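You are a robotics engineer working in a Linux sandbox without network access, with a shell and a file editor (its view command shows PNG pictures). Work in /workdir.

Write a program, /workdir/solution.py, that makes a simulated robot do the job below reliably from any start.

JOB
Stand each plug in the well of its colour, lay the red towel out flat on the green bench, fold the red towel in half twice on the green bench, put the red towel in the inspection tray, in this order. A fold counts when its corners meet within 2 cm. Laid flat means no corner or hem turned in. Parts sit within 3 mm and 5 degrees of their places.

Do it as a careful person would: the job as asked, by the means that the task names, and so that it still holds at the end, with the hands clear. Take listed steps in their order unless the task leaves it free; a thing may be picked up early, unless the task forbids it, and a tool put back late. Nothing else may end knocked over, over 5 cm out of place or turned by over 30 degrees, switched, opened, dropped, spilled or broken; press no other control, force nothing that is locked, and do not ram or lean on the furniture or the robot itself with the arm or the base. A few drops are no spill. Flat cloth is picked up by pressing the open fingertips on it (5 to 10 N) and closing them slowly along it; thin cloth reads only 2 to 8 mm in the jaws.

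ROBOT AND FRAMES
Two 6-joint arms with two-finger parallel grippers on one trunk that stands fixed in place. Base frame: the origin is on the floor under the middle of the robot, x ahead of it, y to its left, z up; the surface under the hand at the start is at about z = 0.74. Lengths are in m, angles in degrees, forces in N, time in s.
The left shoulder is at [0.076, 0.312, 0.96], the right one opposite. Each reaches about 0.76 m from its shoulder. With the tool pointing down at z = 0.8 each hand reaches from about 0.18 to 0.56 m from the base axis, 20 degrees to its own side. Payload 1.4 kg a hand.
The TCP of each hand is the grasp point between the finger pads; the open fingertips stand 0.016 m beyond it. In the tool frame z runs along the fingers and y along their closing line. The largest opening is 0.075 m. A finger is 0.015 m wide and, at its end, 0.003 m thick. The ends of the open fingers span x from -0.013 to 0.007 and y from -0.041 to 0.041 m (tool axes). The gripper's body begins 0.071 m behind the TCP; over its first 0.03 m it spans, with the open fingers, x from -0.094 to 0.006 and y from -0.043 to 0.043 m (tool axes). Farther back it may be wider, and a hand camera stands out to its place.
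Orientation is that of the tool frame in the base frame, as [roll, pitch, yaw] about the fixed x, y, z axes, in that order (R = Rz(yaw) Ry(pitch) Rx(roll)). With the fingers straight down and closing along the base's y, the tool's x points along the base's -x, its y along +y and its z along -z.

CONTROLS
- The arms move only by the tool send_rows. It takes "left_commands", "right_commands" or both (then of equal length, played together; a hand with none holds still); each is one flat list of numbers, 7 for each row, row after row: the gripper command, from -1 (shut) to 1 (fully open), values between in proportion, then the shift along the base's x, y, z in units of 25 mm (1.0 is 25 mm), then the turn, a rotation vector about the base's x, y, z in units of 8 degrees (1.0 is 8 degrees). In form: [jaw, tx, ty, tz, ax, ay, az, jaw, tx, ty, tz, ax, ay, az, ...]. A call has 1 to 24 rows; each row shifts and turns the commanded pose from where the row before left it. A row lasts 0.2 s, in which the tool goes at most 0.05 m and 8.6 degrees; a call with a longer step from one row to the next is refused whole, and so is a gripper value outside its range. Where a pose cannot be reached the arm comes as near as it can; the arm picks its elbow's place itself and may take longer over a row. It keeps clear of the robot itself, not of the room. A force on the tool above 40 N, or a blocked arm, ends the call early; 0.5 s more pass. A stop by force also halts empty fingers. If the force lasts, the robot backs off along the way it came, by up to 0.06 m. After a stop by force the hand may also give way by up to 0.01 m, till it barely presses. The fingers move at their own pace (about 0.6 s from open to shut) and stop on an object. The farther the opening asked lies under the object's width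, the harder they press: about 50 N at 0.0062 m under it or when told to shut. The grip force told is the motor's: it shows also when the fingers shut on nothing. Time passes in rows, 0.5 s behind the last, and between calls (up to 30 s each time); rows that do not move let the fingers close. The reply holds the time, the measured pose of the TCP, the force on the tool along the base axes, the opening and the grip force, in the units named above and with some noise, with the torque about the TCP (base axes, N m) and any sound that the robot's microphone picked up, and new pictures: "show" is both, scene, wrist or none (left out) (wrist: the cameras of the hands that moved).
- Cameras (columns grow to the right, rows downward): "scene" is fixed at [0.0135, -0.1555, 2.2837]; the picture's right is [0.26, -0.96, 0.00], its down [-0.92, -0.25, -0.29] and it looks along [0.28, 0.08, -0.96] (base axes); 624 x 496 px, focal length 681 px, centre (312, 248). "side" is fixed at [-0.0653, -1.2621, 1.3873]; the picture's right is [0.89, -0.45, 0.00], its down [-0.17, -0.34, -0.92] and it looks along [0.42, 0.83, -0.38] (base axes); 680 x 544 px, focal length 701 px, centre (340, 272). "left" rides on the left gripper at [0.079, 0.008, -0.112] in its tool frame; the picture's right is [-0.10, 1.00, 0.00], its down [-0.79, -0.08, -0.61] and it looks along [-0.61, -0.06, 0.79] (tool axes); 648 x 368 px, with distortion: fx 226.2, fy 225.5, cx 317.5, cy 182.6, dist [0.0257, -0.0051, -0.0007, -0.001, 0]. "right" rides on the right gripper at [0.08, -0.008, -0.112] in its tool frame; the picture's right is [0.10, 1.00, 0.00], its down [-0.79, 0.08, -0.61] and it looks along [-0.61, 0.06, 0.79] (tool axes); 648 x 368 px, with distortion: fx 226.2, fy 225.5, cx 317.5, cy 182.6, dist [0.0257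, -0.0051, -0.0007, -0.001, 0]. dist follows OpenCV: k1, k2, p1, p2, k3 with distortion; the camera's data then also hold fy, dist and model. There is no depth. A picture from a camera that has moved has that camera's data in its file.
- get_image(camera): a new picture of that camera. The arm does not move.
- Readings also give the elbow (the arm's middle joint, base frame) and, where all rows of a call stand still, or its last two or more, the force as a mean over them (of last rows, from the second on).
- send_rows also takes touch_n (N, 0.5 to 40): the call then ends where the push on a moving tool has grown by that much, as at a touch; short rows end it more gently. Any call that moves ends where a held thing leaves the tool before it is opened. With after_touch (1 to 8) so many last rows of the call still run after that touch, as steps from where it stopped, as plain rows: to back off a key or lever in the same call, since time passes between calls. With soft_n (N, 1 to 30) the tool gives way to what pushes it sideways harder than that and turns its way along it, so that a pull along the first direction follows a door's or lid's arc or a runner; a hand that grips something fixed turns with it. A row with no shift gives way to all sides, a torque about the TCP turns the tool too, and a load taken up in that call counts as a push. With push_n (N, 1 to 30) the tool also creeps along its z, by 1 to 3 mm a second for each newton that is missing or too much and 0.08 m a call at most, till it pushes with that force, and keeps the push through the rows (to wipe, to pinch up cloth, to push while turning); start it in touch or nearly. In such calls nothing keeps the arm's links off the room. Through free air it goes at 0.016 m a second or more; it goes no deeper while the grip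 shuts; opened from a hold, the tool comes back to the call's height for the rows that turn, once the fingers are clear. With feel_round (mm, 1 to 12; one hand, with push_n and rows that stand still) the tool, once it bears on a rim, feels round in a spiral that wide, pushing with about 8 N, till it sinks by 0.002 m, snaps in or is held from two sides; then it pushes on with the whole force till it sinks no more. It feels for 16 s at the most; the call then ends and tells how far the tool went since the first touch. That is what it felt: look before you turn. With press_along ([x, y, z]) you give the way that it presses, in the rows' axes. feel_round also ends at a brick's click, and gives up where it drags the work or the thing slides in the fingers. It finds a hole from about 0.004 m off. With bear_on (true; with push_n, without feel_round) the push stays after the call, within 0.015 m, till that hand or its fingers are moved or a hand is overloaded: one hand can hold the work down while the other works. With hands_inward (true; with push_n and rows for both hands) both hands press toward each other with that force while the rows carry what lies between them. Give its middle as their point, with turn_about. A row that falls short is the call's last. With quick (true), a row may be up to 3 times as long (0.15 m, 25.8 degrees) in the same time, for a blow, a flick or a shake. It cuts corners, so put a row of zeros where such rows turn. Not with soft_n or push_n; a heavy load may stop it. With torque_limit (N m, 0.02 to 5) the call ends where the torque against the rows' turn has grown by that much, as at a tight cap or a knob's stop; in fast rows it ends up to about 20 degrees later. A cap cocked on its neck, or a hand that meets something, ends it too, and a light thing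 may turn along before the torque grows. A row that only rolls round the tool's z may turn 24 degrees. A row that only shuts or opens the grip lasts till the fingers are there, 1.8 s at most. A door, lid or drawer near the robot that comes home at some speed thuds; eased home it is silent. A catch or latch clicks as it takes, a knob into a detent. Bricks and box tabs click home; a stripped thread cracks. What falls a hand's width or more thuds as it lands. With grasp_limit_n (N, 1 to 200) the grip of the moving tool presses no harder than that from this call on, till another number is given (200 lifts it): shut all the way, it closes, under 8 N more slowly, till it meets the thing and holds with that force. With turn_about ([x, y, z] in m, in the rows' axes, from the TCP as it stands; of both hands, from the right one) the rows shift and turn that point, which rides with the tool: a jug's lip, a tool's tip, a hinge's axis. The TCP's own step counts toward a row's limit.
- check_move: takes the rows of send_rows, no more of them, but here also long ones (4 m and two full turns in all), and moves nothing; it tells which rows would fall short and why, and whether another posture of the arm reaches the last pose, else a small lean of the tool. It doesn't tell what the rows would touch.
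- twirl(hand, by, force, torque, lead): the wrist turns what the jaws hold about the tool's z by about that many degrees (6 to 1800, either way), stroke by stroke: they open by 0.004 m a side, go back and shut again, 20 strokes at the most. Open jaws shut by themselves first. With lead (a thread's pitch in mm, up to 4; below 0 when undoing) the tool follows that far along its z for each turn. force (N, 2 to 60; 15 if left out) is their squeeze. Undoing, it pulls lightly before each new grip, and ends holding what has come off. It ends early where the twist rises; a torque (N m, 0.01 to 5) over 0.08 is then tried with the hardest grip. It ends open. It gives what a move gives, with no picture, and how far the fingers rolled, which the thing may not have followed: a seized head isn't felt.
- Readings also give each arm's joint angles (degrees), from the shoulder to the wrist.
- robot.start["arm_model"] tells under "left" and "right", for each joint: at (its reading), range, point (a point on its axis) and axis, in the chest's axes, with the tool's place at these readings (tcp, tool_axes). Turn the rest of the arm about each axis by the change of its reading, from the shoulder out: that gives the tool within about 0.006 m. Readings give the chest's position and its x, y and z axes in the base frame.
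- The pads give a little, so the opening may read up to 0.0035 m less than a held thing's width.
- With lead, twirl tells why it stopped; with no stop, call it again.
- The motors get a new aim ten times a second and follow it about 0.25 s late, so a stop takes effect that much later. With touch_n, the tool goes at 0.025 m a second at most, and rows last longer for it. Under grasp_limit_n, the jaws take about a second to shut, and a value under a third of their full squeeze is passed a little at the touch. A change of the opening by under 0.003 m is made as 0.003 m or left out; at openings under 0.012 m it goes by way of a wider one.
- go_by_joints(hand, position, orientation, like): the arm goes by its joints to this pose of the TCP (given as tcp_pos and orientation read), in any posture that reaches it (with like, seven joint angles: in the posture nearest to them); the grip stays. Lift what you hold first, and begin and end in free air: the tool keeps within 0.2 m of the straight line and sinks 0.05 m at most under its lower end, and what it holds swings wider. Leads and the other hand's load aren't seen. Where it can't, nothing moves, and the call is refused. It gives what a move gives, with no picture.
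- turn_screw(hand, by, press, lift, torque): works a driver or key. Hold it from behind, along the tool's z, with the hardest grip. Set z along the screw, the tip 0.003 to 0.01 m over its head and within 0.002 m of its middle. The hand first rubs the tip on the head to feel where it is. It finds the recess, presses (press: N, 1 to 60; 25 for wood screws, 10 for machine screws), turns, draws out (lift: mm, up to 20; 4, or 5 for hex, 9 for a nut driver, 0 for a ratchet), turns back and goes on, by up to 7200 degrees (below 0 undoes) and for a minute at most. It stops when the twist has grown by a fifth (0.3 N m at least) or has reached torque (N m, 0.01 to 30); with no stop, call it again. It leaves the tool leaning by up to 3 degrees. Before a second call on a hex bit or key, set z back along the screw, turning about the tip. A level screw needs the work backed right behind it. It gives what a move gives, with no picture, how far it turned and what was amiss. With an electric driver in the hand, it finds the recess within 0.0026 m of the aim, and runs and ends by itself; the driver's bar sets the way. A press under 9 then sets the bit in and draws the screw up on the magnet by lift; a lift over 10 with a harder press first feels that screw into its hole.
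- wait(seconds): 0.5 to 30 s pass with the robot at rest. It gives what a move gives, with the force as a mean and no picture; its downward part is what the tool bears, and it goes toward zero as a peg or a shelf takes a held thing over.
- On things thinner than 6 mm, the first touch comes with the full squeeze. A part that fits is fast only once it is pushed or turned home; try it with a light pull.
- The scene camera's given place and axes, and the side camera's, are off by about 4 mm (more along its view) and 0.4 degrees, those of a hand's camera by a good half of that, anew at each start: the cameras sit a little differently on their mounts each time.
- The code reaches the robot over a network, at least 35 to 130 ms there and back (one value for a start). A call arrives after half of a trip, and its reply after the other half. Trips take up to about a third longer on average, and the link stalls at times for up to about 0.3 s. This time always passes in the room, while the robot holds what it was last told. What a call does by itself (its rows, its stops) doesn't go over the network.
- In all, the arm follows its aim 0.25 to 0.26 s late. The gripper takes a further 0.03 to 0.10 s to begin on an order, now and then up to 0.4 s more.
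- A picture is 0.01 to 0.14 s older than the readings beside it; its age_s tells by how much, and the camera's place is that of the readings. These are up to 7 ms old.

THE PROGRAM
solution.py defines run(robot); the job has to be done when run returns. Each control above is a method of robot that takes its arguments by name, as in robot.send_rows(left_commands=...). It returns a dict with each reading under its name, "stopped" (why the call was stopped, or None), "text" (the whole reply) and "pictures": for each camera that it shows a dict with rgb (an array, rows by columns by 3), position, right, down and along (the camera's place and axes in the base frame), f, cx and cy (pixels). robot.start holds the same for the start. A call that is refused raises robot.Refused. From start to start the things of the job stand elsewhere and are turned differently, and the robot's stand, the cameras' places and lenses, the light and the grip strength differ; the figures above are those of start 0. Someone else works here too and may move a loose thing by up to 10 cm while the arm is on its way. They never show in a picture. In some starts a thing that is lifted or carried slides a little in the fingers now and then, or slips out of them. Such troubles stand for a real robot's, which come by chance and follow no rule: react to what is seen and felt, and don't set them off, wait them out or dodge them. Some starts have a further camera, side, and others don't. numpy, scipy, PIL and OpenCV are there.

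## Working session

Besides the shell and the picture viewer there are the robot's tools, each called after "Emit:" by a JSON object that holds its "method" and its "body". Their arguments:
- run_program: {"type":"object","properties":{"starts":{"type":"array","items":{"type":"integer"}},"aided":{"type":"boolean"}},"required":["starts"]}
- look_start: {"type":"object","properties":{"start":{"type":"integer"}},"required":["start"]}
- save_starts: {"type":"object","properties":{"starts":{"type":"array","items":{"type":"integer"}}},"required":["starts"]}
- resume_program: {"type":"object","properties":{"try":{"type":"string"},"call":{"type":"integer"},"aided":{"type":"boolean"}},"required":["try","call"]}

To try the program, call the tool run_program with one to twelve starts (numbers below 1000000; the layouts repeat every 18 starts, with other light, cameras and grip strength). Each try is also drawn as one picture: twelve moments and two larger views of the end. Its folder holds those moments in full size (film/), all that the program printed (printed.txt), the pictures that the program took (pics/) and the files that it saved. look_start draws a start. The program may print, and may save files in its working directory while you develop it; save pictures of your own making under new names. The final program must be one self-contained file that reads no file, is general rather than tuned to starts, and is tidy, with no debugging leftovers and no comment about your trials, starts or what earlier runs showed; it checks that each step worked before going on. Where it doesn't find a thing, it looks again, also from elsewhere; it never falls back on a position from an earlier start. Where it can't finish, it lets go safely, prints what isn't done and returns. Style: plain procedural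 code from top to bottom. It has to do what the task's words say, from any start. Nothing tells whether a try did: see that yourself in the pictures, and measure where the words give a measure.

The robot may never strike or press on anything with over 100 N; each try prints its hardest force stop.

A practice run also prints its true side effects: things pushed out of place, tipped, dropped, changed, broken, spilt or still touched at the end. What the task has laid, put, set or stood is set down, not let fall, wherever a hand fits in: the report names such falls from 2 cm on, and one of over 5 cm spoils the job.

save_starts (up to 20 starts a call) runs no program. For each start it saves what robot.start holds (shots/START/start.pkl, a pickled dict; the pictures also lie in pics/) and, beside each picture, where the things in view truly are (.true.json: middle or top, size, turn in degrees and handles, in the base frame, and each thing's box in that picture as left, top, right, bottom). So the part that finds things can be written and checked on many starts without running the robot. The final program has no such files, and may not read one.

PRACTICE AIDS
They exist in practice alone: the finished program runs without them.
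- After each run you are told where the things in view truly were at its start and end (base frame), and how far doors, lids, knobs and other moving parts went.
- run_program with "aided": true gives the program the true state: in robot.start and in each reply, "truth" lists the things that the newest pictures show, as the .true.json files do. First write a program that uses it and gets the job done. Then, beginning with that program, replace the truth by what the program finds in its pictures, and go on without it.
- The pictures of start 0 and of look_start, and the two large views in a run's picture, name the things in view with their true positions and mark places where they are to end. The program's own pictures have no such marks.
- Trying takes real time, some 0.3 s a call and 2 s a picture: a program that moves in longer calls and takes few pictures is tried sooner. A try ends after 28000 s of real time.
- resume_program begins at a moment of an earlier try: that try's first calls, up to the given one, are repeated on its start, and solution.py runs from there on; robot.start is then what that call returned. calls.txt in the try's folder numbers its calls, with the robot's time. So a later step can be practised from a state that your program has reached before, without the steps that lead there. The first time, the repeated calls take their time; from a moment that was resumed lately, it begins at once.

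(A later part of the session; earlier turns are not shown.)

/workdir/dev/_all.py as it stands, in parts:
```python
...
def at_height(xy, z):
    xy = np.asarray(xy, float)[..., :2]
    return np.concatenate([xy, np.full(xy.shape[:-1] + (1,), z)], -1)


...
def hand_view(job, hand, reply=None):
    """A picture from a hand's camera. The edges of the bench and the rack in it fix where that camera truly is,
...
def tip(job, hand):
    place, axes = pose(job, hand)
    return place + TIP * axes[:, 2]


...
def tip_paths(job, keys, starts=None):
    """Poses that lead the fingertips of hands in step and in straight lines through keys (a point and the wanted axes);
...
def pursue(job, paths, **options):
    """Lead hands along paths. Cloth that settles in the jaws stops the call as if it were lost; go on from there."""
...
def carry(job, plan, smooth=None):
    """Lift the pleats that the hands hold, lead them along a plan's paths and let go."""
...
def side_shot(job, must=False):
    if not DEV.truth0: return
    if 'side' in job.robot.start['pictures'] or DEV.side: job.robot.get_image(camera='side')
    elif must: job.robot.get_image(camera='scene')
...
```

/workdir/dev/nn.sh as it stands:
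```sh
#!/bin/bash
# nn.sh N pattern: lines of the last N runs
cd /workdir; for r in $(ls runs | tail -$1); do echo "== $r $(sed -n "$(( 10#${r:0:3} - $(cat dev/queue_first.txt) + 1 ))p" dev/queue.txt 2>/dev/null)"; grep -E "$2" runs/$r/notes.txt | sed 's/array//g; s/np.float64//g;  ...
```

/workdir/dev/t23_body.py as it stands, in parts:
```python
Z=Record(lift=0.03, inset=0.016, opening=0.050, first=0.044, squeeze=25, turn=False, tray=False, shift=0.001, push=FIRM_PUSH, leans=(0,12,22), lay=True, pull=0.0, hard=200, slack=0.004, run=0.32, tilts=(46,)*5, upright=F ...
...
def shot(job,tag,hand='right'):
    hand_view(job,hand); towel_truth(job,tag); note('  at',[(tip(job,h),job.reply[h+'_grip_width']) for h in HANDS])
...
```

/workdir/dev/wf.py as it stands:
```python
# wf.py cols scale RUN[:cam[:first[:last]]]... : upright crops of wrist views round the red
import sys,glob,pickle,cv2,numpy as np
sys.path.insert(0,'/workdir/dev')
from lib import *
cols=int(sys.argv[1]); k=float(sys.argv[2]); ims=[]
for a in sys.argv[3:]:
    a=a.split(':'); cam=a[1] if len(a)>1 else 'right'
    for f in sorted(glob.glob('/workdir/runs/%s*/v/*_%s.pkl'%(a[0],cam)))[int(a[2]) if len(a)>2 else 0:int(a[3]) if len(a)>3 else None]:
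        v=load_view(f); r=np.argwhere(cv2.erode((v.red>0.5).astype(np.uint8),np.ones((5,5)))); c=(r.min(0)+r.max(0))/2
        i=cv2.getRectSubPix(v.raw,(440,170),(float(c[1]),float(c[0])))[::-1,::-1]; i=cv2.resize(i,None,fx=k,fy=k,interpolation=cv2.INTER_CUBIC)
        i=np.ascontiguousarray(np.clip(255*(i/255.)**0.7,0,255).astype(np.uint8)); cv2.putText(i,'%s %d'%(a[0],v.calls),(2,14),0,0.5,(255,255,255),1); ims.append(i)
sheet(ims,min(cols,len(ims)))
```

```bash
cd /workdir; dev/nn.sh 3 "TOWEL (pinch|carr|end)|pinched|carried right" | cut -c1-400; python3 dev/wf.py 2 2 098:right:1 099:right:1 100:right:1
```

```text
== 098_start41 Z.inset=0.009;Z.slack=-0.002;Z.shift=-0.001
[248] pinched left [-.146 .247 .018] F [0.9, -0.4, 10.7] w .0037 26.5 [-.146 .243 .002]
[256] pinched right [-.142 .102 .018] F [-1.5, -1.5, 9.9] w .0031 7.9 [-.142 .112 .006]
[257] TOWEL pinch [ .015 .102 .002 .001 .097 .002 -.293 .085 .002 -0.29 .084 .001] open 0.44 top .039 gaps [ 15. 308. 306. 294. 291. 3.]
[259] carried right [.027 .094 .189] F [1.4, 1.4, 1.6] w .0028 5.9 [.037 .103 0.18 ] -35.5023
[260] TOWEL carried [ .026 .151 .001 .036 .091 .047 .037 .112 .014 -.021 .206 .001] open 0.11 top .201 gaps [ 76. 43. 72. 39. 136. 111.]
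[262] carried right [-.282 .105 .026] F [-0.2, -0.5, -0.6] w .0031 5.9 [-.274 .114 .015] -28.5668
[263] TOWEL carried [-.089 0.14 .015 -.138 .086 .005 -.132 .077 .007 -.164 .187 .001] open 0.28 top .029 gaps [ 74. 77. 90. 11. 104. 115.]
[266] TOWEL end [-.087 0.14 .014 -.138 .086 .005 -.132 .077 .007 -.164 .187 .001] open 0.29 top 0.03 gaps [ 75. 78. 91. 11. 104. 115.]
== 099_start41 Z.inset=0.010;Z.slack=0;Z.upright=True;Z.shift=-0.001
[251] pinched left [-.142 .248 .016] F [0.0, 0.5, 10.1] w .0031 27.1 [-.142 .236 .006]
[259] pinched right [-.145 .095 .018] F [1.2, 1.0, 10.7] w .0077 26.4 [-.145 .095 .002]
[260] TOWEL pinch [ 0.01 .103 .001 .004 .097 .001 -.303 .092 .001 -.298 0.09 .001] open 0.45 top 0.03 gaps [ 8. 313. 308. 307. 302. 5.]
[262] carried right [0.03 .101 .195] F [-0.8, -1.1, 0.3] w .0028 56.8 [.042 .101 .183] -45.3299
[263] TOWEL carried [.061 .104 0.02 .071 .086 .056 .051 .105 .018 .059 .109 .019] open 0.08 top .197 gaps [41. 10. 5. 47. 45. 9.]
[265] carried right [-.283 .101 .026] F [0.1, 0.5, 0.1] w .0028 57.1 [-.273 .101 .013] -39.3272
[266] TOWEL carried [-.112 .093 .013 -.143 .076 .001 -.119 .091 .006 -.112 .095 .006] open 0.27 top .027 gaps [37. 10. 7. 29. 37. 8.]
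[269] TOWEL end [-.112 .093 .013 -.142 .077 .001 -.119 .091 .006 -.112 .095 .006] open 0.28 top .024 gaps [36. 10. 7. 27. 35. 8.]
== 100_start41 Z.inset=0.009;Z.slack=0;Z.shift=-0.001;Z.run=0.21;Z.knee=0.125;Z.tilts=(0,0,5,40,46)
[249] pinched left [-.142 .247 .018] F [-1.7, 2.0, 8.8] w .0034 26.3 [-.142 .239 .004]
[255] pinched right [-.142 .102 .019] F [0.6, -1.1, 9.0] w .0068 19.1 [-.142 0.11 .005]
[256] TOWEL pinch [ .014 .106 .001 .007 .101 .001 -0.3 .089 .001 -.294 .087 .001] open 0.45 top .035 gaps [ 9. 314. 309. 307. 301. 6.]
[258] carried right [-.074 .096 .197] F [-3.7, -1.1, -0.9] w .0031 56.8 [-.072 .104 .183] -5.8753
[259] TOWEL carried [-.064 .101 .017 -.056 .081 .048 -.085 .106 .018 -.066 .105 .017] open 0.06 top .203 gaps [38. 22. 4. 49. 40. 19.]
[261] carried right [-.283 .104 .025] F [1.2, 0.5, 0.7] w .0031 56.7 [-.274 .111 .013] -33.8603
[262] TOWEL carried [-.113 .093 .012 -0.14 0.08 .003 -.123 .092 .005 -.111 .097 .006] open 0.26 top .024 gaps [31. 12. 7. 21. 34. 13.]
[265] TOWEL end [-.112 .093 .012 -.139 0.08 .003 -.123 .092 .005 -.111 .097 .006] open 0.26 top .024 gaps [31. 13. 7. 20. 33. 13.]
```

View /workdir/dev/a.png

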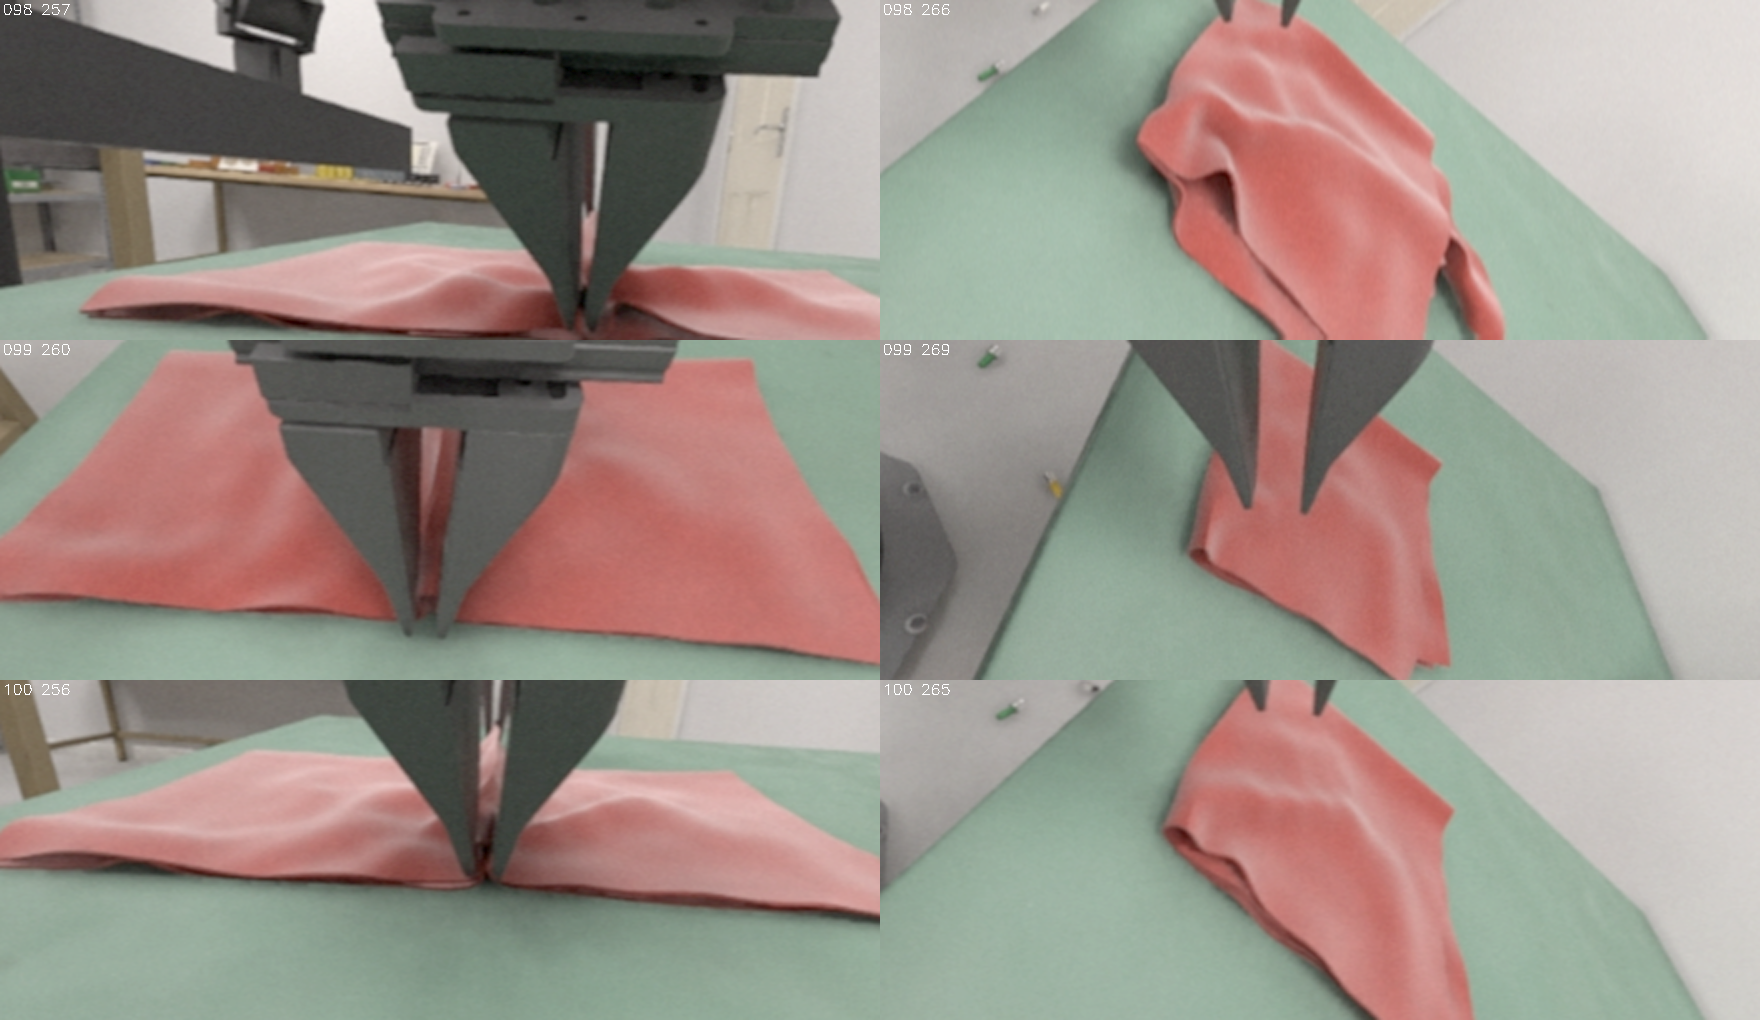

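```bash
cd /workdir; cat dev/t23_body.py; cat src/76_fold.py
```

```text
Z=Record(lift=0.03, inset=0.016, opening=0.050, first=0.044, squeeze=25, turn=False, tray=False, shift=0.001, push=FIRM_PUSH, leans=(0,12,22), lay=True, pull=0.0, hard=200, slack=0.004, run=0.32, tilts=(46,)*5, upright=False, knee=0.135)
def plan_ridge(job,towel):
    around, pleat, sides = surroundings(job), PLEATS[1], fold_sides(towel, 1)
    ahead = unit(np.cross(sides[0].tip - sides[1].tip, EZ))
    left=pleat_holds(job,around,'left',sides[0].tip+0.013*sides[0].inward+Z.shift*ahead,ahead,Record(opening=Z.first,dip=0))
    right=pleat_holds(job,around,'right',sides[1].tip+Z.inset*sides[1].inward+Z.shift*ahead,ahead,Record(opening=Z.opening,dip=0))
    if Z.upright: right=right[:1]
    choices=list(itertools.product(left,right))
    end = np.array([max(between_arms(job)[0] + 0.255, -0.29), towel_home(job)[1], 0.0])
    depth, run = (TOWEL_SIDE - 0.044) / 2 + 0.006, min(lay_lane(job, TOWEL_SIDE)[0][0] - end[0], Z.run)
    ways = ([at_height(end + to_go * EX, height) for to_go, height in
             ((run - less, depth + 0.03), (run - less, depth + 0.001), (Z.knee, depth - 0.018), (0.035, 0.022), (0.0, 0.012))] for less in (0.0, 0.04, 0.08))
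    plan=next(filter(None, (best_carry(job, choices, -EX, stops, np.radians(Z.tilts), Z.slack) for stops in ways)), None)
    note("PLAN", plan and (plan.cost, [(h.point, round(np.degrees(wrapped(h.yaw))), round(np.degrees(np.arccos(min(1, -h.axes[2, 2]))))) for h in plan.holds], [(p[0]+TIP*p[1][:,2],round(np.degrees(np.arcsin(p[1][0,2])))) for p in plan.paths['right'][8::4]]))
    return plan
def shot(job,tag,hand='right'):
    hand_view(job,hand); towel_truth(job,tag); note('  at',[(tip(job,h),job.reply[h+'_grip_width']) for h in HANDS])
def ridge_fold(job,towel):
    plan=plan_ridge(job,towel); zero=np.zeros(3)
    poses=approach(job,towel,plan.starts,Z.opening); set_jaws(job,'left',Z.first)
    press(job,{'left':poses['left']},FIRM_PUSH); rub(job,{'left':zero},0.0,Z.squeeze)
    move(job,{'left':[(poses['left'][0]+Z.lift*EZ-Z.pull*EY,poses['left'][1])]},speed=0.06,rest=1)
    press(job,{'right':poses['right']},Z.push); rub(job,{'right':zero},0.0,Z.hard); shot(job,'pinch')
    carry(job,plan)
def run(robot):
    job,args=resume(robot)
    DEV.force=True
    for a in args:
        if "=" in a: exec(a,globals())
    note('Z',vars(Z))
    if Z.turn: towel=find_towel(job); slide(job,towel,plan_turn(job,towel)); let_go(job)
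    towel=find_towel(job); has_shape(towel,1); ridge_fold(job,towel)
    if Z.tray: let_go(job); towel=find_towel(job); has_shape(towel,2); checkpoint(job,'q')
    else: shot(job,'end')
    if Z.tray: note('RESULT',fold_and_put_away(job,4))


# ---------------------------------------------------------------- folding the towel and putting it away

# For each fold and for the way into the tray: how wide the jaws begin, their squeeze, the least and the most that
# they read with all layers flat between them, and how far inside the edge the pleat is taken.
PLEATS = (Record(opening=0.042, squeeze=25, least=0.0012, most=0.02, inset=0.014, shift=0.002, slack=0.002, lean=0, creep=0.0, dip=0.0),
          Record(opening=0.044, squeeze=25, least=0.0027, most=0.008, inset=0.013, shift=0.001, slack=0.004, lean=0, creep=0.0, dip=0.0),
          Record(opening=0.056, squeeze=200, least=0.003, most=0.03, inset=0.014, along=False, short=0.026, high=0.08, low=0.018, creep=0.5, dip=0.08, slack=0.0))
LAY_TILT = np.radians(46)


def pleat_holds(job, around, hand, point, closing, pleat, least_lean=0, facing=None):
    """Ways to pinch up a pleat across a line through a point, with all leans that will do."""
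    spot = Record(point=point, closing=heading(closing), facing=heading(closing if facing is None else facing), opening=pleat.opening, cost=0.0)
    holds = [hold for lean in (0, 12, 22, 30, 38, 46, 54) if lean >= least_lean for hold in pinch_holds(job, around, hand, [spot], [lean])]
    return [Record(**{**vars(hold), "axes": dipped(hold.axes, closing, pleat.dip)}) for hold in holds]


def hold_pose(hold):
    return ground_place(hold.point, hold.axes), hold.axes


def carry_keys(holds, way, stops, tilt, slack):
    """Keys that lift a pleat to the first stop's height, turn it square to a way, and lead its middle through the stops.
    The fingers tilt to point back along the way. Two hands leave some slack between them."""
    turned = rotation(EZ * wrapped(2 * (heading(way) - holds[0].facing)) / 2)
    tips = [hold_pose(hold)[0] + TIP * hold.axes[:, 2] for hold in holds]
    middle, keys = np.mean(tips, 0), {}
    for hold, point in zip(holds, tips):
        aside = at_height(point - middle - slack / 2 * unit(point - middle), 0.0)
        keys[hold.hand] = [(at_height(middle + aside, height), hold.axes) for height in (0.04, stops[0][2])]
        keys[hold.hand] += [(stop + turned @ aside, rotation(np.cross(EZ, way) * angle) @ turned @ hold.axes)
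                            for stop, angle in zip(stops, np.broadcast_to(tilt, len(stops)))]
    return keys


def best_carry(job, choices, way, stops, tilt=0.0, slack=0.0):
    """The best plan to lead a pleat through stops, from choices of holds for one hand or for both; or None."""
    plans = []
    for holds in choices:
        keys = carry_keys(holds, way, stops, tilt, slack)
        strain = sum(ramp(reach(job, hand, point - TIP * axes[:, 2], axes), 6, -30) for hand in keys for point, axes in keys[hand][1::2])
        balls = [arm_balls(job, hold.hand, motor_joints(job, hold.hand, *hold_pose(hold)), hold.opening) for hold in holds]
        gap = arm_gap(*balls) if len(balls) == 2 else 1.0
        if gap > 0.008:
            plans.append(Record(cost=sum(hold.cost for hold in holds) + 6 * strain + 4 * ramp(gap, 0.025, 0.008),
                                holds=holds, way=way, keys=keys, starts={hold.hand: hold_pose(hold) for hold in holds}))
    for plan in sorted(plans, key=lambda plan: plan.cost)[:40]:
        plan.paths = tip_paths(job, plan.keys, plan.starts)
        if plan.paths:
            return plan
    return None


def take_pleats(job, towel, plan, pleat):
    """Pinch up the pleats of a plan gently, which keeps their layers in place. If a pleat lacks a layer or has jammed,
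    they are smoothed out again. True if the pleats are held."""
    poses = approach(job, towel, plan.starts, pleat.opening)
    if not poses:
        return False
    creeps = {hold.hand: pleat.creep * direction(hold.closing) for hold in plan.holds}
    press(job, poses, FIRM_PUSH)
    rub(job, creeps, 0.0, pleat.squeeze)
    side_shot(job, True); towel_truth(job, "pleat"); [job.robot.get_image(camera=hand) for hand in poses if DEV.wrist]  #DEV
    if pleat.least < job.reply["right_grip_width"] < pleat.most and all(job.reply[hand + "_grip_width"] > 0.0012 for hand in poses):
        return True
    rub(job, creeps, pleat.opening)
    return False


def carry(job, plan, smooth=None):
    """Lift the pleats that the hands hold, lead them along a plan's paths and let go."""
    hands, across = list(plan.paths), np.cross(EZ, direction(plan.holds[0].closing))
    offsets = {hand: (pose(job, hand)[0] - plan.starts[hand][0]) @ across * across for hand in hands}
    heights = np.array([place[2] + TIP * axes[2, 2] for place, axes in plan.paths[hands[0]]])
    tops = np.flatnonzero((heights[:-1] > heights.max() - 0.002) & (np.diff(heights) < -0.002)) + 1
    for part, rest in zip(map(slice, [0, *tops], [*tops, None]), [5] * len(tops) + [1]):
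        pursue(job, {hand: [(place + offsets[hand], axes) for place, axes in plan.paths[hand][part]] for hand in hands}, speed=0.08, rest=rest)
        [state(job, hand, "  carried", tip(job, hand), np.degrees(np.arcsin(pose(job, hand)[1][:, 2] @ plan.way))) for hand in hands]  #DEV
        side_shot(job, True); towel_truth(job, "carried")  #DEV
    if smooth:
        send(job, {hand: [[jaw(job, hand), 0, 0, 0, 0, 0, 0]] * 5 for hand in hands}, push_n=FIRM_PUSH, press_along=[0, 0, -1])
        rub(job, dict.fromkeys(hands, -smooth.creep * plan.way), smooth.opening + 0.01)
        return go_vertically(job, hands[0], 0.07)
    set_jaws(job, hands, 0.016, rows=2)
    ends = {hand: pose(job, hand) for hand in hands}
    move(job, {hand: [(place + 0.02 * plan.way + up * EZ, axes) for up in (0.012, 0.07)] for hand, (place, axes) in ends.items()}, speed=0.06)


def fold_sides(towel, folds):
    """The two sides whose middles the next fold joins, the left one first."""
    sides = sides_of(towel)
    first = 1 if folds == 0 or sides[1].span + sides[3].span > sides[0].span + sides[2].span else 0
    return sorted(sides[first::2], key=lambda side: side.inward[1])


def plan_fold(job, towel, folds, pleat=None):
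    """Both hands lift the towel by the line of the fold, so that it hangs in half, and lay it down toward the robot."""
    around, pleat, sides = surroundings(job), pleat or PLEATS[folds], fold_sides(towel, folds)
    ahead = unit(np.cross(sides[0].tip - sides[1].tip, EZ))
    choices = list(itertools.product(*(pleat_holds(job, around, hand, side.tip + pleat.inset * side.inward + pleat.shift * ahead, ahead, pleat)
                                       for hand, side in zip(HANDS, sides))))
    end = np.array([max(between_arms(job)[0] + 0.255, -0.29), towel_home(job)[1], 0.0])
    depth, run = (TOWEL_SIDE - pleat.opening) / 2 + 0.006, min(lay_lane(job, TOWEL_SIDE)[0][0] - end[0], 0.32)
    ways = ([at_height(end + to_go * EX, height) for to_go, height in
             ((run - less, depth + 0.03), (run - less, depth + 0.001), (0.135, depth - 0.018), (0.035, 0.022), (0.0, 0.012))] for less in (0.0, 0.04, 0.08))
    return next(filter(None, (best_carry(job, choices, -EX, stops, LAY_TILT, pleat.slack) for stops in ways)), None)


def plan_turn(job, towel):
    """Plan to turn the half towel so that its long sides lie to the left and the right, with the hems at the right."""
    ends = fold_sides(towel, 0)
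    points = {hand: end.tip + 0.06 * end.inward for hand, end in zip(HANDS, ends)}
    square, middle = wrapped(np.pi / 2 - heading(ends[0].tip - ends[1].tip)), (ends[0].tip + ends[1].tip) / 2
    plans = (plan_slide(job, points, middle, [(towel_home(job) + 0.008 * EX, square - turn)]) for turn in np.radians([90, 75, 60]))
    return next(filter(None, plans), None)


def plan_entry(job, towel):
    """Plan to bring the folded towel beside the tray, with its last fold, the near side, toward that."""
    near, _, far, _ = sides_of(towel)
    way = rotation(EZ * job.rack[2]) @ -EY
    entry = in_rack(job.rack, [TRAY_AHEAD, TRAY_HALF + 0.07, 0.0]) - TOWEL_SIDE / 4 * way
    middle, turn = (near.tip + far.tip) / 2, wrapped(heading(-way) - heading(near.inward))
    plans = [plan_slide(job, {hand: middle}, middle, [(entry - 0.03 * way, turn), (entry, turn)]) for hand in HANDS]
    return min(filter(None, plans), key=lambda plan: plan.cost, default=None)


def plan_tray(job, towel):
    """One hand takes the folded edge that faces the tray, and draws the towel in over the rim."""
    around, pleat, side = surroundings(job), PLEATS[2], sides_of(towel)[1]
    way, depth = rotation(EZ * job.rack[2]) @ -EY, 2 * (towel.middle - side.tip) @ side.inward
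    end = in_rack(job.rack, [TRAY_AHEAD, 0.0, 0.0]) + (depth / 2 - pleat.short) * way
    stops = [at_height(end - back * way, z) for back, z in ((0.22, pleat.high), (0.10, pleat.high), (0.03, 0.045), (0.0, 0.028), (0.0, pleat.low))]
    closing = np.cross(EZ, side.inward) if pleat.along else side.inward
    choices = [[hold] for hand in HANDS for hold in pleat_holds(job, around, hand, side.tip + pleat.inset * side.inward, closing, pleat, 0, side.inward)]
    return best_carry(job, choices, way, stops, np.radians(30))


def is_in_tray(job, towel):
    local = (towel.outline - in_rack(job.rack, [TRAY_AHEAD, 0.0, 0.0])) @ rotation(EZ * job.rack[2])
    return np.abs(local).max() < TRAY_HALF + 0.004


def fold(job, towel, folds, attempt):
    pleat = PLEATS[folds]
    plan = plan_fold(job, towel, folds, pleat)
    note("FOLD", folds, plan and (plan.cost, [(h.point, round(np.degrees(wrapped(h.yaw))), round(np.degrees(np.arccos(min(1, -h.axes[2, 2]))))) for h in plan.holds]))  #DEV
    if plan is None:
        raise Trouble("the towel cannot be folded where it lies")
    if not take_pleats(job, towel, plan, pleat):
        return False
    carry(job, plan)
    return True


def draw_into_tray(job, towel):
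    plan = plan_tray(job, towel)
    if plan is None:
        raise Trouble("the towel cannot be drawn into the tray from where it lies")
    if not take_pleats(job, towel, plan, PLEATS[2]):
        return False
    carry(job, plan)
    return True


def fold_and_put_away(job, first=0):
    """From flat, go through the steps for as long as the towel keeps the shape that it should have. True if it ends in the tray."""
    steps = [(0, lambda towel: fold(job, towel, 0, attempt)),
             (1, lambda towel: slide(job, towel, plan_turn(job, towel))),
             (1, lambda towel: fold(job, towel, 1, attempt)),
             (2, lambda towel: slide(job, towel, plan_entry(job, towel))),
             (2, lambda towel: draw_into_tray(job, towel))]
    for index, (folds, step) in list(enumerate(steps))[first:DEV.last]:
        for attempt in range(4):
            towel = find_towel(job)
            checkpoint(job, "f%d" % index)  #DEV
            if folds and not has_shape(towel, folds) and not (DEV.force and about_right(towel, folds)):
                return False
            done = step(towel)
            let_go(job)
            if done:
                break
        else:
            return False
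    towel = find_towel(job)
    checkpoint(job, "end")  #DEV
    note("IN TRAY", is_in_tray(job, towel), (towel.middle - in_rack(job.rack, [TRAY_AHEAD, 0.0, 0.0])) * 1000)  #DEV
    return (has_shape(towel, 2) and is_in_tray(job, towel)) or DEV.force
```

```bash
cd /workdir; cat src/70_cloth_moves.py
```

```text
# ---------------------------------------------------------------- handling cloth

def wrapped(angle):
    return (angle + np.pi) % (2 * np.pi) - np.pi


def tip(job, hand):
    place, axes = pose(job, hand)
    return place + TIP * axes[:, 2]


def tool_yaw(axes):
    return heading(axes[:, 1]) - np.pi / 2


def ground_place(point, axes):
    """Where the TCP is when the lowest part of the fingertips is at this point."""
    return point - axes @ [np.interp(axes[2, 0], [-0.15, 0.15], [0.006, -0.010]), 0, TIP]


def elbow_is_bent(q, axes):
    """A straight arm reads forces badly; the less the hand leans, the more easily it can bend the elbow by leaning."""
    return np.degrees(q[2]) > np.interp(-axes[2, 2], [0.3, 0.75, 1.0], [34, 48, 58])


def pinch_holds(job, around, hand, spots, leans=(0, 12, 24, 36, 46, 54, -15, -30)):
    """Ways for a hand to pinch cloth, the best first. Each spot gives a point, the heading that the jaws close along,
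    their opening and a cost."""
    holds = []
    on_bench = [spot for spot in spots
                if np.all((np.abs(spot.point) + np.abs(direction(spot.closing)) * spot.opening / 2)[:2] < BENCH_HALF - 0.004)]
    for spot, side in itertools.product(on_bench, (-90, 90)):
        yaw, ways = spot.closing + np.radians(side), []
        for lean in leans:
            axes = tool_axes(yaw, np.radians(lean))
            place = ground_place(spot.point + 0.003 * EZ, axes)
            cost = pose_cost(job, around, hand, place, axes) + (lean / 18) ** 2 + spot.cost
            cost += 5 * (not elbow_is_bent(motor_joints(job, hand, place + 0.03 * EZ, axes), axes))
            ways.append(Record(**{**vars(spot), "cost": cost}, hand=hand, yaw=yaw, axes=axes))
        holds.append(min(ways, key=lambda way: way.cost))
    return sorted((hold for hold in holds if hold.cost < np.inf), key=lambda hold: hold.cost)


def corner_holds(job, around, hand, corner):
    """Ways to pinch the very tip of a corner: one finger pins it, the other sweeps it up from the bench."""
    spots = []
    for turn in np.radians([0, -22, 22, -45, 45]):
        closing = direction(heading(corner.inward) + turn)
        spots.append(Record(point=corner.tip + 0.023 * corner.inward + (0.007 * abs(turn) - 0.015) * closing,
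                            closing=heading(closing), opening=0.030, cost=(turn / 0.6) ** 2, corner=corner))
    return pinch_holds(job, around, hand, spots)


def dipped(axes, inward, dip):
    """These axes, tipped so that the outer finger is the lower one; or the inner finger, if the dip is negative."""
    return rotation(np.cross(inward, EZ) * dip) @ axes


def press(job, poses, push):
    """Bring the fingertips of one hand or of both from close above to these poses, and press them down."""
    above = {hand: [(place + 0.02 * EZ, axes)] for hand, (place, axes) in poses.items()}
    move(job, above, speed=0.08, rest=1)
    for hand in poses:
        settle(job, hand, *above[hand][0])
    move(job, {hand: [(place + 0.001 * EZ, axes)] for hand, (place, axes) in poses.items()}, speed=0.04, touch_n=TOUCH)
    send(job, {hand: [[jaw(job, hand), 0, 0, 0, 0, 0, 0]] * 4 for hand in poses}, push_n=push, press_along=[0, 0, -1])


def rub(job, creeps, opening, squeeze=FULL_SQUEEZE):
    """Close or open the jaws slowly while the fingertips press on the cloth; each hand creeps with them by so much
    for each unit that they close."""
    for hand in creeps:
        job.arms[hand].opening, job.arms[hand].least_width = opening, -1.0
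    for _ in range(4):
        now = max(job.reply[hand + "_grip_width"] for hand in creeps)
        widths = np.r_[np.arange(now, max(opening, 0.0125), 0.012 if opening > now else -0.006), [opening] * (1 if opening > now else 3)]
        rows = {hand: [[2 * width / FULL_OPEN - 1, *job.frame @ creep * -opened / 0.025, 0, 0, 0]
                       for width, opened in zip(widths[1:], np.diff(widths))] for hand, creep in creeps.items()}
        if send(job, rows, push_n=FIRM_PUSH, press_along=[0, 0, -1], grasp_limit_n=squeeze) or now < 0.0125:
            break
    [state(job, hand, "pinched", tip(job, hand)) for hand in creeps]  #DEV


def rise(job, hands, by):
    move(job, {hand: [(pose(job, hand)[0] + by * EZ, pose(job, hand)[1])] for hand in hands}, speed=0.05, rest=1)


def pinch(job, hand, place, axes, creep):
    """Pinch up some cloth firmly. True if the hand has some."""
    press(job, {hand: (place, axes)}, FIRM_PUSH)
    rub(job, {hand: creep}, 0.0)
    rise(job, [hand], 0.015)
    job.arms[hand].least_width = CLOTH_LEAST / 2 if job.reply[hand + "_grip_width"] > CLOTH_LEAST else -1.0
    return is_holding(job, hand)


def take_corner(job, hold, top_first=False):
    """Look at the place of a hold from close by, as it may have moved, and pinch it; after a miss, a little farther in.
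    With both fingers on the cloth, they take only the top one of two corners."""
    hand, corner, offset, closing = hold.hand, Record(**vars(hold.corner)), hold.point - hold.corner.tip, direction(hold.closing)
    tries = [(0.019, 0.030, 0.0)] * top_first + [(farther, 0.030 + farther / 2, 0.04) for farther in (0.0, 0.003, 0.008, 0.015)]
    for attempt, (farther, opening, dip) in enumerate(tries):
        axes = dipped(hold.axes, closing, dip)
        place = ground_place(corner.tip + offset + farther * corner.inward, axes)
        job.arms[hand].opening = opening
        travel(job, hand, place + 0.07 * EZ, axes, height=0.06 if attempt else 0.10, rest=1)
        view = hand_view(job, hand)
        moved = corner_shift(view, corner)
        note("corner moved", moved)  #DEV
        if moved is None:
            return False
        corner.tip = corner.tip + moved
        if pinch(job, hand, place + moved - at_height(drift(job, hand, view), 0.0), axes, 0.6 * closing):
            hold.point = corner.tip + offset + farther * corner.inward
            return True
    return False


def body_height(job, hand, q):
    """How far the arm and the hand, but for its fingers, stay above the bench."""
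    middles, radii = arm_balls(job, hand, q, 0.01)
    return (middles[:, 2] - radii)[10:].min()


def eased(job, hand, point, axes):
    """The pose with the fingertips at this point, leant from these axes no more than the arm's reach asks; or None."""
    across = np.cross(direction(heading(point - arm_base(job, hand))), EZ)
    leans = [across * lean for lean in range(-72, 125, 4)] + [job.frame[1] * lean for lean in range(4, 45, 4)]
    for lean in sorted(leans, key=length):
        leant = rotation(np.radians(lean)) @ axes
        q = motor_joints(job, hand, point - TIP * leant[:, 2], leant)
        if slack(q) > 4 and elbow_is_bent(q, leant) and room(job, hand, q, 0.01) > 0.008 and body_height(job, hand, q) > 0.012:
            return point - TIP * leant[:, 2], leant
    return None


def upright(job, hand, point, yaw=None):
    """A key for tip_paths: the fingers point down at this point, and are turned as near to a yaw as the wrist allows."""
    out = heading(point - arm_base(job, hand))
    return np.asarray(point, float), tool_axes(out if yaw is None else out + np.clip(wrapped(yaw - out), -1.9, 1.9))


def arms_meet(job, joints):
    """Whether two arms with shut jaws come too close while they go in step through these joint angles."""
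    return len(joints) == 2 and any(arm_gap(*(arm_balls(job, hand, q, 0.01) for hand, q in zip(joints, qs))) < 0.003
                                    for qs in zip(*joints.values()))


def tip_paths(job, keys, starts=None):
    """Poses that lead the fingertips of hands in step and in straight lines through keys (a point and the wanted axes);
    None if that cannot be done."""
    stops = {}
    for hand in keys:
        poses = [starts[hand] if starts else pose(job, hand)] + [eased(job, hand, *key) for key in keys[hand]]
        if any(stop is None for stop in poses):
            return None
        stops[hand] = np.array([np.r_[place + TIP * axes[:, 2], motor_joints(job, hand, place, axes)] for place, axes in poses])
    if arms_meet(job, {hand: rows[1:, 3:] for hand, rows in stops.items()}):
        return None
    spans = np.max([np.maximum(length(steps[:, :3]) / 0.029, np.abs(steps[:, 3:]).max(1) / 0.13)
                    for steps in (np.diff(rows, axis=0) for rows in stops.values())], 0)
    paths = {hand: [eased(job, hand, row[:3], true_pose(job, hand, row[3:])[1])
                    for a, b, span in zip(rows, rows[1:], spans) for row in np.linspace(a, b, 2 + int(span))[1:]]
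             for hand, rows in stops.items()}
    if any(step is None for path in paths.values() for step in path):
        return None
    return None if arms_meet(job, {hand: [motor_joints(job, hand, *step) for step in paths[hand]] for hand in paths}) else paths


def pursue(job, paths, **options):
    """Lead hands along paths. Cloth that settles in the jaws stops the call as if it were lost; go on from there."""
    for _ in range(5):
        if move(job, paths, **options) or "left the tool" not in job.reply["stopped"]:
            return
        done = np.argmin(np.sum([[length(place - pose(job, hand)[0]) for place, _ in paths[hand]] for hand in paths], 0))
        paths = {hand: path[done:] for hand, path in paths.items()}


def lead(job, keys, **options):
    paths = tip_paths(job, keys)
    if paths is None:
        raise Trouble("the towel cannot be led that way")
    pursue(job, paths, **options)


def set_down(job):
    """Let go of the towel well inside the bench, where it cannot slide off the edge."""
    tips = {hand: tip(job, hand) for hand in HANDS if is_holding(job, hand)}
    inward = max([-0.15 - point[0] for point in tips.values()] + [0.0])
    paths = inward and tip_paths(job, {hand: [(at_height(point + inward * EX, max(point[2], 0.08)), pose(job, hand)[1])]
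                                       for hand, point in tips.items()})
    try:
        if paths:
            pursue(job, paths, speed=0.10)
        let_go(job)
    except Slipped:
        set_down(job)


def let_go(job, hands=HANDS):
    """Lower what the hands hold to the bench, open the jaws gently and rise clear of the cloth."""
    for hand in hands:
        if is_holding(job, hand) and tip(job, hand)[2] > 0.06:
            go_vertically(job, hand, 0.05)
    shut = [hand for hand in hands if job.reply[hand + "_grip_width"] < 0.015]
    if shut:
        set_jaws(job, shut, 0.03, rows=3)
    for hand in hands:
        if tip(job, hand)[2] < 0.09:
            go_vertically(job, hand, 0.10)


def go_vertically(job, hand, height):
    place, axes = pose(job, hand)
    goal = at_height(tip(job, hand), height)
    move(job, tip_paths(job, {hand: [(goal, axes)]}) or {hand: [(goal - TIP * axes[:, 2], axes)]}, speed=0.08)
```

```bash
cd /workdir; ls runs/100_start41/pics runs/099_start41/pics runs/097_start41/pics; cat dev/multi.py; cat dev/devtools.py | head -150
```

```text
runs/097_start41/pics:
279_side.json
279_side.png
281_scene.json
281_scene.png
282_side.json
282_side.png
285_left.json
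285_left.png
288_right.json
288_right.png
304_right.json
304_right.png
307_side.json
307_side.png
311_side.json
311_side.png
314_right.json
314_right.png

runs/099_start41/pics:
279_side.json
279_side.png
281_scene.json
281_scene.png
282_side.json
282_side.png
285_left.json
285_left.png
288_right.json
288_right.png
306_right.json
306_right.png
310_side.json
310_side.png
313_side.json
313_side.png
316_right.json
316_right.png

runs/100_start41/pics:
279_side.json
279_side.png
281_scene.json
281_scene.png
282_side.json
282_side.png
285_left.json
285_left.png
288_right.json
288_right.png
302_right.json
302_right.png
305_side.json
305_side.png
309_side.json
309_side.png
312_right.json
312_right.png
# multi.py N cams size first last : rows of crops for the last N runs
import sys,subprocess,cv2,numpy as np,os
n=int(sys.argv[1]); rows=[]
for r in sorted(os.listdir('/workdir/runs'))[-n:]:
    subprocess.run(['python3','/workdir/dev/tw.py',r,sys.argv[2],'20',*sys.argv[3:]],stdout=subprocess.DEVNULL); rows.append(cv2.imread('/workdir/dev/a.png'))
w=max(r.shape[1] for r in rows); cv2.imwrite('/workdir/dev/a.png',np.vstack([np.pad(r,((0,0),(0,w-r.shape[1]),(0,0))) for r in rows]))


import pickle, os, sys, time
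DEV = Record(n=0, notes=None, truth=None, truth0=None, calls=0, force=False, last=None, cap=100000, side=False, wrist=False, t0=time.time())
def note(*a):
    if DEV.notes is None:
        DEV.notes = open('notes.txt', 'w') if os.path.exists('calls.txt') or '/runs/' in os.getcwd() else sys.stdout
    with np.printoptions(precision=3, suppress=True, linewidth=200):
        print('[%d]' % DEV.calls, *[round(float(x), 4) if isinstance(x, (float, np.floating)) else x for x in a], file=DEV.notes, flush=True)
def dev_view(job, name, view, picture):
    if '/runs/' not in os.getcwd(): return
    DEV.n += 1
    os.makedirs('v', exist_ok=True)
    d = {k: v for k, v in vars(view).items() if k not in ('rgb', 'soft', 'light', 'bench', 'wood', 'red', 'hidden', 'shades')}
    d['png'] = cv2.imencode('.png', np.asarray(picture['rgb'])[..., ::-1])[1]
    d['hid'] = cv2.imencode('.png', (view.hidden > 0.5).astype(np.uint8))[1]; d.pop('gripper', None); d.update(rack=job.rack, leaflet=job.leaflet and vars(job.leaflet), truth0=DEV.truth0)
    d.update(truth=DEV.truth, origin=job.origin, frame=job.frame, calls=DEV.calls, name=name)
    pickle.dump(d, open('v/%03d_%s.pkl' % (DEV.n, name), 'wb'))
    view.tag = DEV.n
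class Spy:
    def __init__(s, robot):
        s._r = robot; s.start = robot.start; s.Refused = robot.Refused; DEV.truth = DEV.truth0 = robot.start.get('truth')
    def __getattr__(s, name):
        f = getattr(s._r, name)
        def g(**kw):
            DEV.calls += 1
            if DEV.calls > DEV.cap: note('CAP'); DEV.cap = 100000; raise Trouble('cap') if False else SystemError('call cap')
            r = f(**kw)
            if r.get('pictures'): DEV.truth = r.get('truth')
            if r.get('stopped') and 'touch' not in r['stopped']: note('STOP', r['stopped'][:110])
            for k in r:
                if 'sound' in k or 'heard' in k: note('SOUND', k, r[k])
            return r
        return g
def true_thing(job, name):
    found = [t for t in DEV.truth or [] if t['name'] == name]
    return found[-1] if found else None
def true_frame(truth, frame):
    b = [t for t in truth if t['name'] == 'green bench' and 'top' in t][0]
    yaw = heading(frame[:, 0]); y = np.radians(b['yaw']); y += np.round((yaw - y) / (np.pi / 2)) * np.pi / 2
    return np.array(b['top']), rotation(EZ * y)
def to_bench(job, p):
    o, f = true_frame(DEV.truth0, job.frame) if DEV.truth0 else (job.origin, job.frame)
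    return (np.asarray(p, float) - o) @ f
def checkpoint(job, name):
    note('CHECKPOINT', name, 'call', DEV.calls, 'clock', job.reply.get('clock'))
    pickle.dump(({k: v for k, v in vars(job).items() if k not in ('robot', 'reply')}, DEV.calls), open('state_%s.pkl' % name, 'wb'))
def restore(robot, path):
    d, DEV.calls = pickle.load(open(path, 'rb'))
    job = Record(robot=robot, **d)
    job.reply = robot.wait(seconds=0.5); DEV.calls = int(open('/workdir/dev/call%d.txt' % start_number()).read())
    for h in HANDS:
        if job.reply[h + '_grip_width'] > 0.015: job.arms[h].opening = job.reply[h + '_grip_width']; job.arms[h].least_width = -1.0
    return job
def state(job, h, tag='', *more):
    r = job.reply; note(tag, h, pose(job, h)[0], 'F', r[h + '_force'], 'w', r[h + '_grip_width'], r[h + '_grip_force'], (r['stopped'] or '')[:16], *more)
def true_plug(job, colour):
    t = true_thing(job, colour + ' setting plug')
    return t and (to_bench(job, t['centre']), t['tilt'])
def check_plug(job, colour, fit, foot=None):
    t = true_plug(job, colour)
    note('  plug', colour, fit and round(float(fit.score), 2), fit and t and (fit.foot + 0.028 * fit.up - t[0]) * 1000, t, fit and np.degrees(np.arccos(fit.up[2])), '' if foot is None else (fit.foot - foot) * 1000)
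def check_held(job, hand, colour, view, grip, fit):
    t = true_plug(job, colour)
    note('  held', colour, 'w', job.reply[hand + '_grip_width'], round(float(fit.score), 2), t and ((view.tool[0] + view.tool[1] @ grip + 0.028 * EZ - t[0]) * 1000, (fit.foot + 0.028 * EZ - t[0]) * 1000, t[1]), 'drift', drift(job, hand, view) * 1000)
def towel_truth(job, tag=''):
    t = true_thing(job, 'red towel')
    if not t: return None
    C = to_bench(job, t['own_corners'])
    note('TOWEL', tag, C.ravel(), 'open', t['lies_open'], 'top', round(t['top_z'] - 0.74, 3), 'gaps', np.array([length(a - b) for a, b in itertools.combinations(C, 2)]).round(3) * 1000)
    return C
def side_shot(job, must=False):
    if not DEV.truth0: return
    if 'side' in job.robot.start['pictures'] or DEV.side: job.robot.get_image(camera='side')
    elif must: job.robot.get_image(camera='scene')
def start_number():
    import re
    return int(re.findall(r'start(\d+)', os.getcwd())[-1])

def about_right(towel, folds):
    return fills_rectangle(towel) and 0.8 < towel.area / TOWEL_SIDE ** 2 * 2 ** folds < 1.15
```

```bash
cd /workdir; python3 - <<'E'
import cv2,numpy as np
fs=['runs/099_start41/pics/310_side.png','runs/100_start41/pics/305_side.png','runs/097_start41/pics/307_side.png']
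out=[]
for f in fs:
    im=cv2.imread(f); r=(im[...,2].astype(int)-im[...,1]>50)&(im[...,2].astype(int)-im[...,0]>50)
    n,l,st,c=cv2.connectedComponentsWithStats(r.astype(np.uint8)); k=1+np.argmax(st[1:,4]); x,y=c[k].astype(int)
    out.append(cv2.resize(im[y-85:y+75,x-60:x+60],None,fx=5,fy=5,interpolation=cv2.INTER_CUBIC))
cv2.imwrite('dev/a.png',np.hstack(out))
E
```

```text
(no output)
```

View /workdir/dev/a.png

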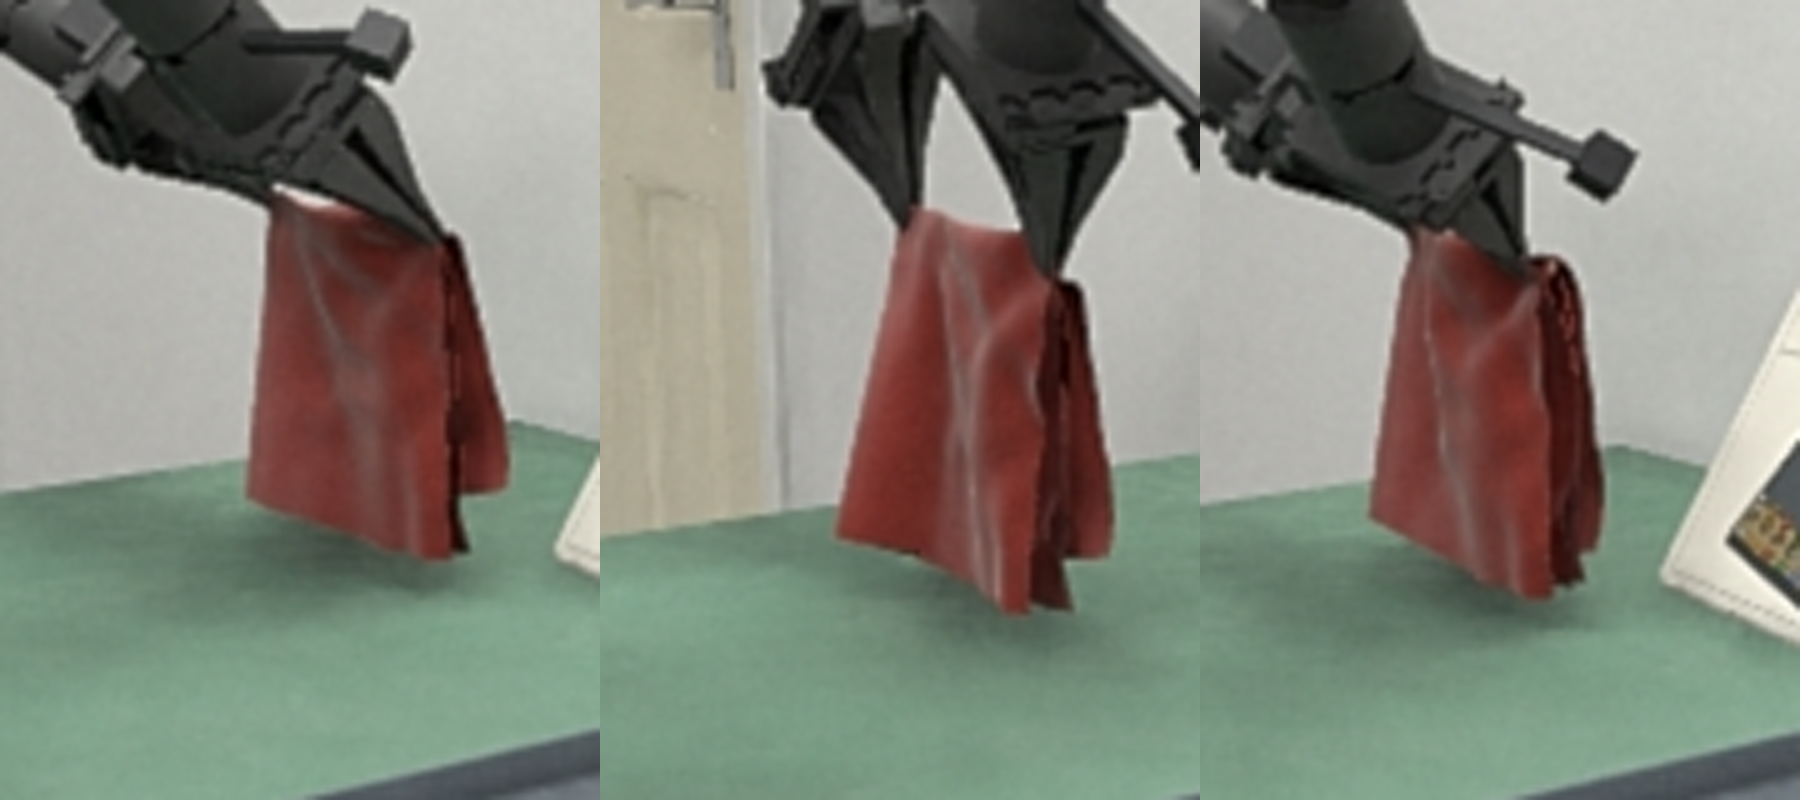

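```bash
cd /workdir; cat dev/go.sh dev/q.sh dev/wf.py dev/wu.py; python3 - <<'E'
s=open('dev/t23_body.py').read()
s=s.replace("""    carry(job,plan)
def run""","""    if Z.watch:
        for z in Z.watch:
            pursue(job,tip_paths(job,{h.hand:[(at_height(tip(job,h.hand),z),h.axes)] for h in plan.holds}),speed=0.08,rest=1)
            shot(job,'up'); 
        hand_view(job,'left'); side_shot(job)
        return
    carry(job,plan)
def run""").replace("knee=0.135)","knee=0.135, watch=())").replace("else: shot(job,'end')","elif not Z.watch: shot(job,'end')")
open('dev/t23_body.py','w').write(s)
E
dev/go.sh dev/t23_body.py 082_start41 h 234 ""; dev/q.sh "Z.inset=0.010;Z.slack=0;Z.shift=-0.001;Z.watch=(0.03,0.07,0.12,0.19)"
```

```text
#!/bin/bash
# go.sh body.py RUN STATE [CALL] [args]: build an experiment that resumes from that state
cd /workdir; body=$1; run=$2; st=$3; call=$4; shift 4
[ "$call" == "-" ] && call=$(python3 -c "
import re;print([l.split('call')[1].split()[0] for l in open('runs/$run/notes.txt') if 'CHECKPOINT $st ' in l][-1])")
echo "$run $st $@" >> dev/resume.txt; echo $((call+1)) > dev/call${run##*start}.txt
cat dev/towel_exp.py dev/$body > dev/exp_now.py; dev/build.sh exp_now.py; echo resume $run call $call
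#!/bin/bash
# q.sh arg1 arg2 ... : extra args for the next runs, one each
cd /workdir; printf '%s\n' "$@" > dev/queue.txt; r=$(ls runs | tail -1 | cut -c1-3); echo $((10#$r+1)) > dev/queue_first.txt
# wf.py cols scale RUN[:cam[:first[:last]]]... : upright crops of wrist views round the red
import sys,glob,pickle,cv2,numpy as np
sys.path.insert(0,'/workdir/dev')
from lib import *
cols=int(sys.argv[1]); k=float(sys.argv[2]); ims=[]
for a in sys.argv[3:]:
    a=a.split(':'); cam=a[1] if len(a)>1 else 'right'
    for f in sorted(glob.glob('/workdir/runs/%s*/v/*_%s.pkl'%(a[0],cam)))[int(a[2]) if len(a)>2 else 0:int(a[3]) if len(a)>3 else None]:
        v=load_view(f); r=np.argwhere(cv2.erode((v.red>0.5).astype(np.uint8),np.ones((5,5)))); c=(r.min(0)+r.max(0))/2
        i=cv2.getRectSubPix(v.raw,(440,170),(float(c[1]),float(c[0])))[::-1,::-1]; i=cv2.resize(i,None,fx=k,fy=k,interpolation=cv2.INTER_CUBIC)
        i=np.ascontiguousarray(np.clip(255*(i/255.)**0.7,0,255).astype(np.uint8)); cv2.putText(i,'%s %d'%(a[0],v.calls),(2,14),0,0.5,(255,255,255),1); ims.append(i)
sheet(ims,min(cols,len(ims)))
# wu.py cols scale RUN[:cam[:first]]... : upright crops of wrist views round the fingertips
import sys,glob,pickle,cv2,numpy as np
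sys.path.insert(0,'/workdir/dev')
from lib import *
cols=int(sys.argv[1]); k=float(sys.argv[2]); ims=[]
for a in sys.argv[3:]:
    a=a.split(':'); cam=a[1] if len(a)>1 else 'right'
    for f in sorted(glob.glob('/workdir/runs/%s*/v/*_%s.pkl'%(a[0],cam)))[int(a[2]) if len(a)>2 else 0:]:
        v=load_view(f); p,ax=v.tool; t=p+TIP*ax[:,2]; c=project(v,at_height(t,0.012))
        i=cv2.getRectSubPix(v.raw,(200,110),(float(c[0])+15,float(c[1])))[::-1,::-1]; i=cv2.resize(i,None,fx=k,fy=k,interpolation=cv2.INTER_CUBIC)
        i=np.ascontiguousarray(np.clip(255*(i/255.)**0.7,0,255).astype(np.uint8)); cv2.putText(i,'%s %d'%(a[0],v.calls),(2,14),0,0.5,(255,255,255),1); ims.append(i)
sheet(ims,min(cols,len(ims)))
2551 solution.py
resume 082_start41 call 234cat: dev/dev/t23_body.py: No such file or directory
```

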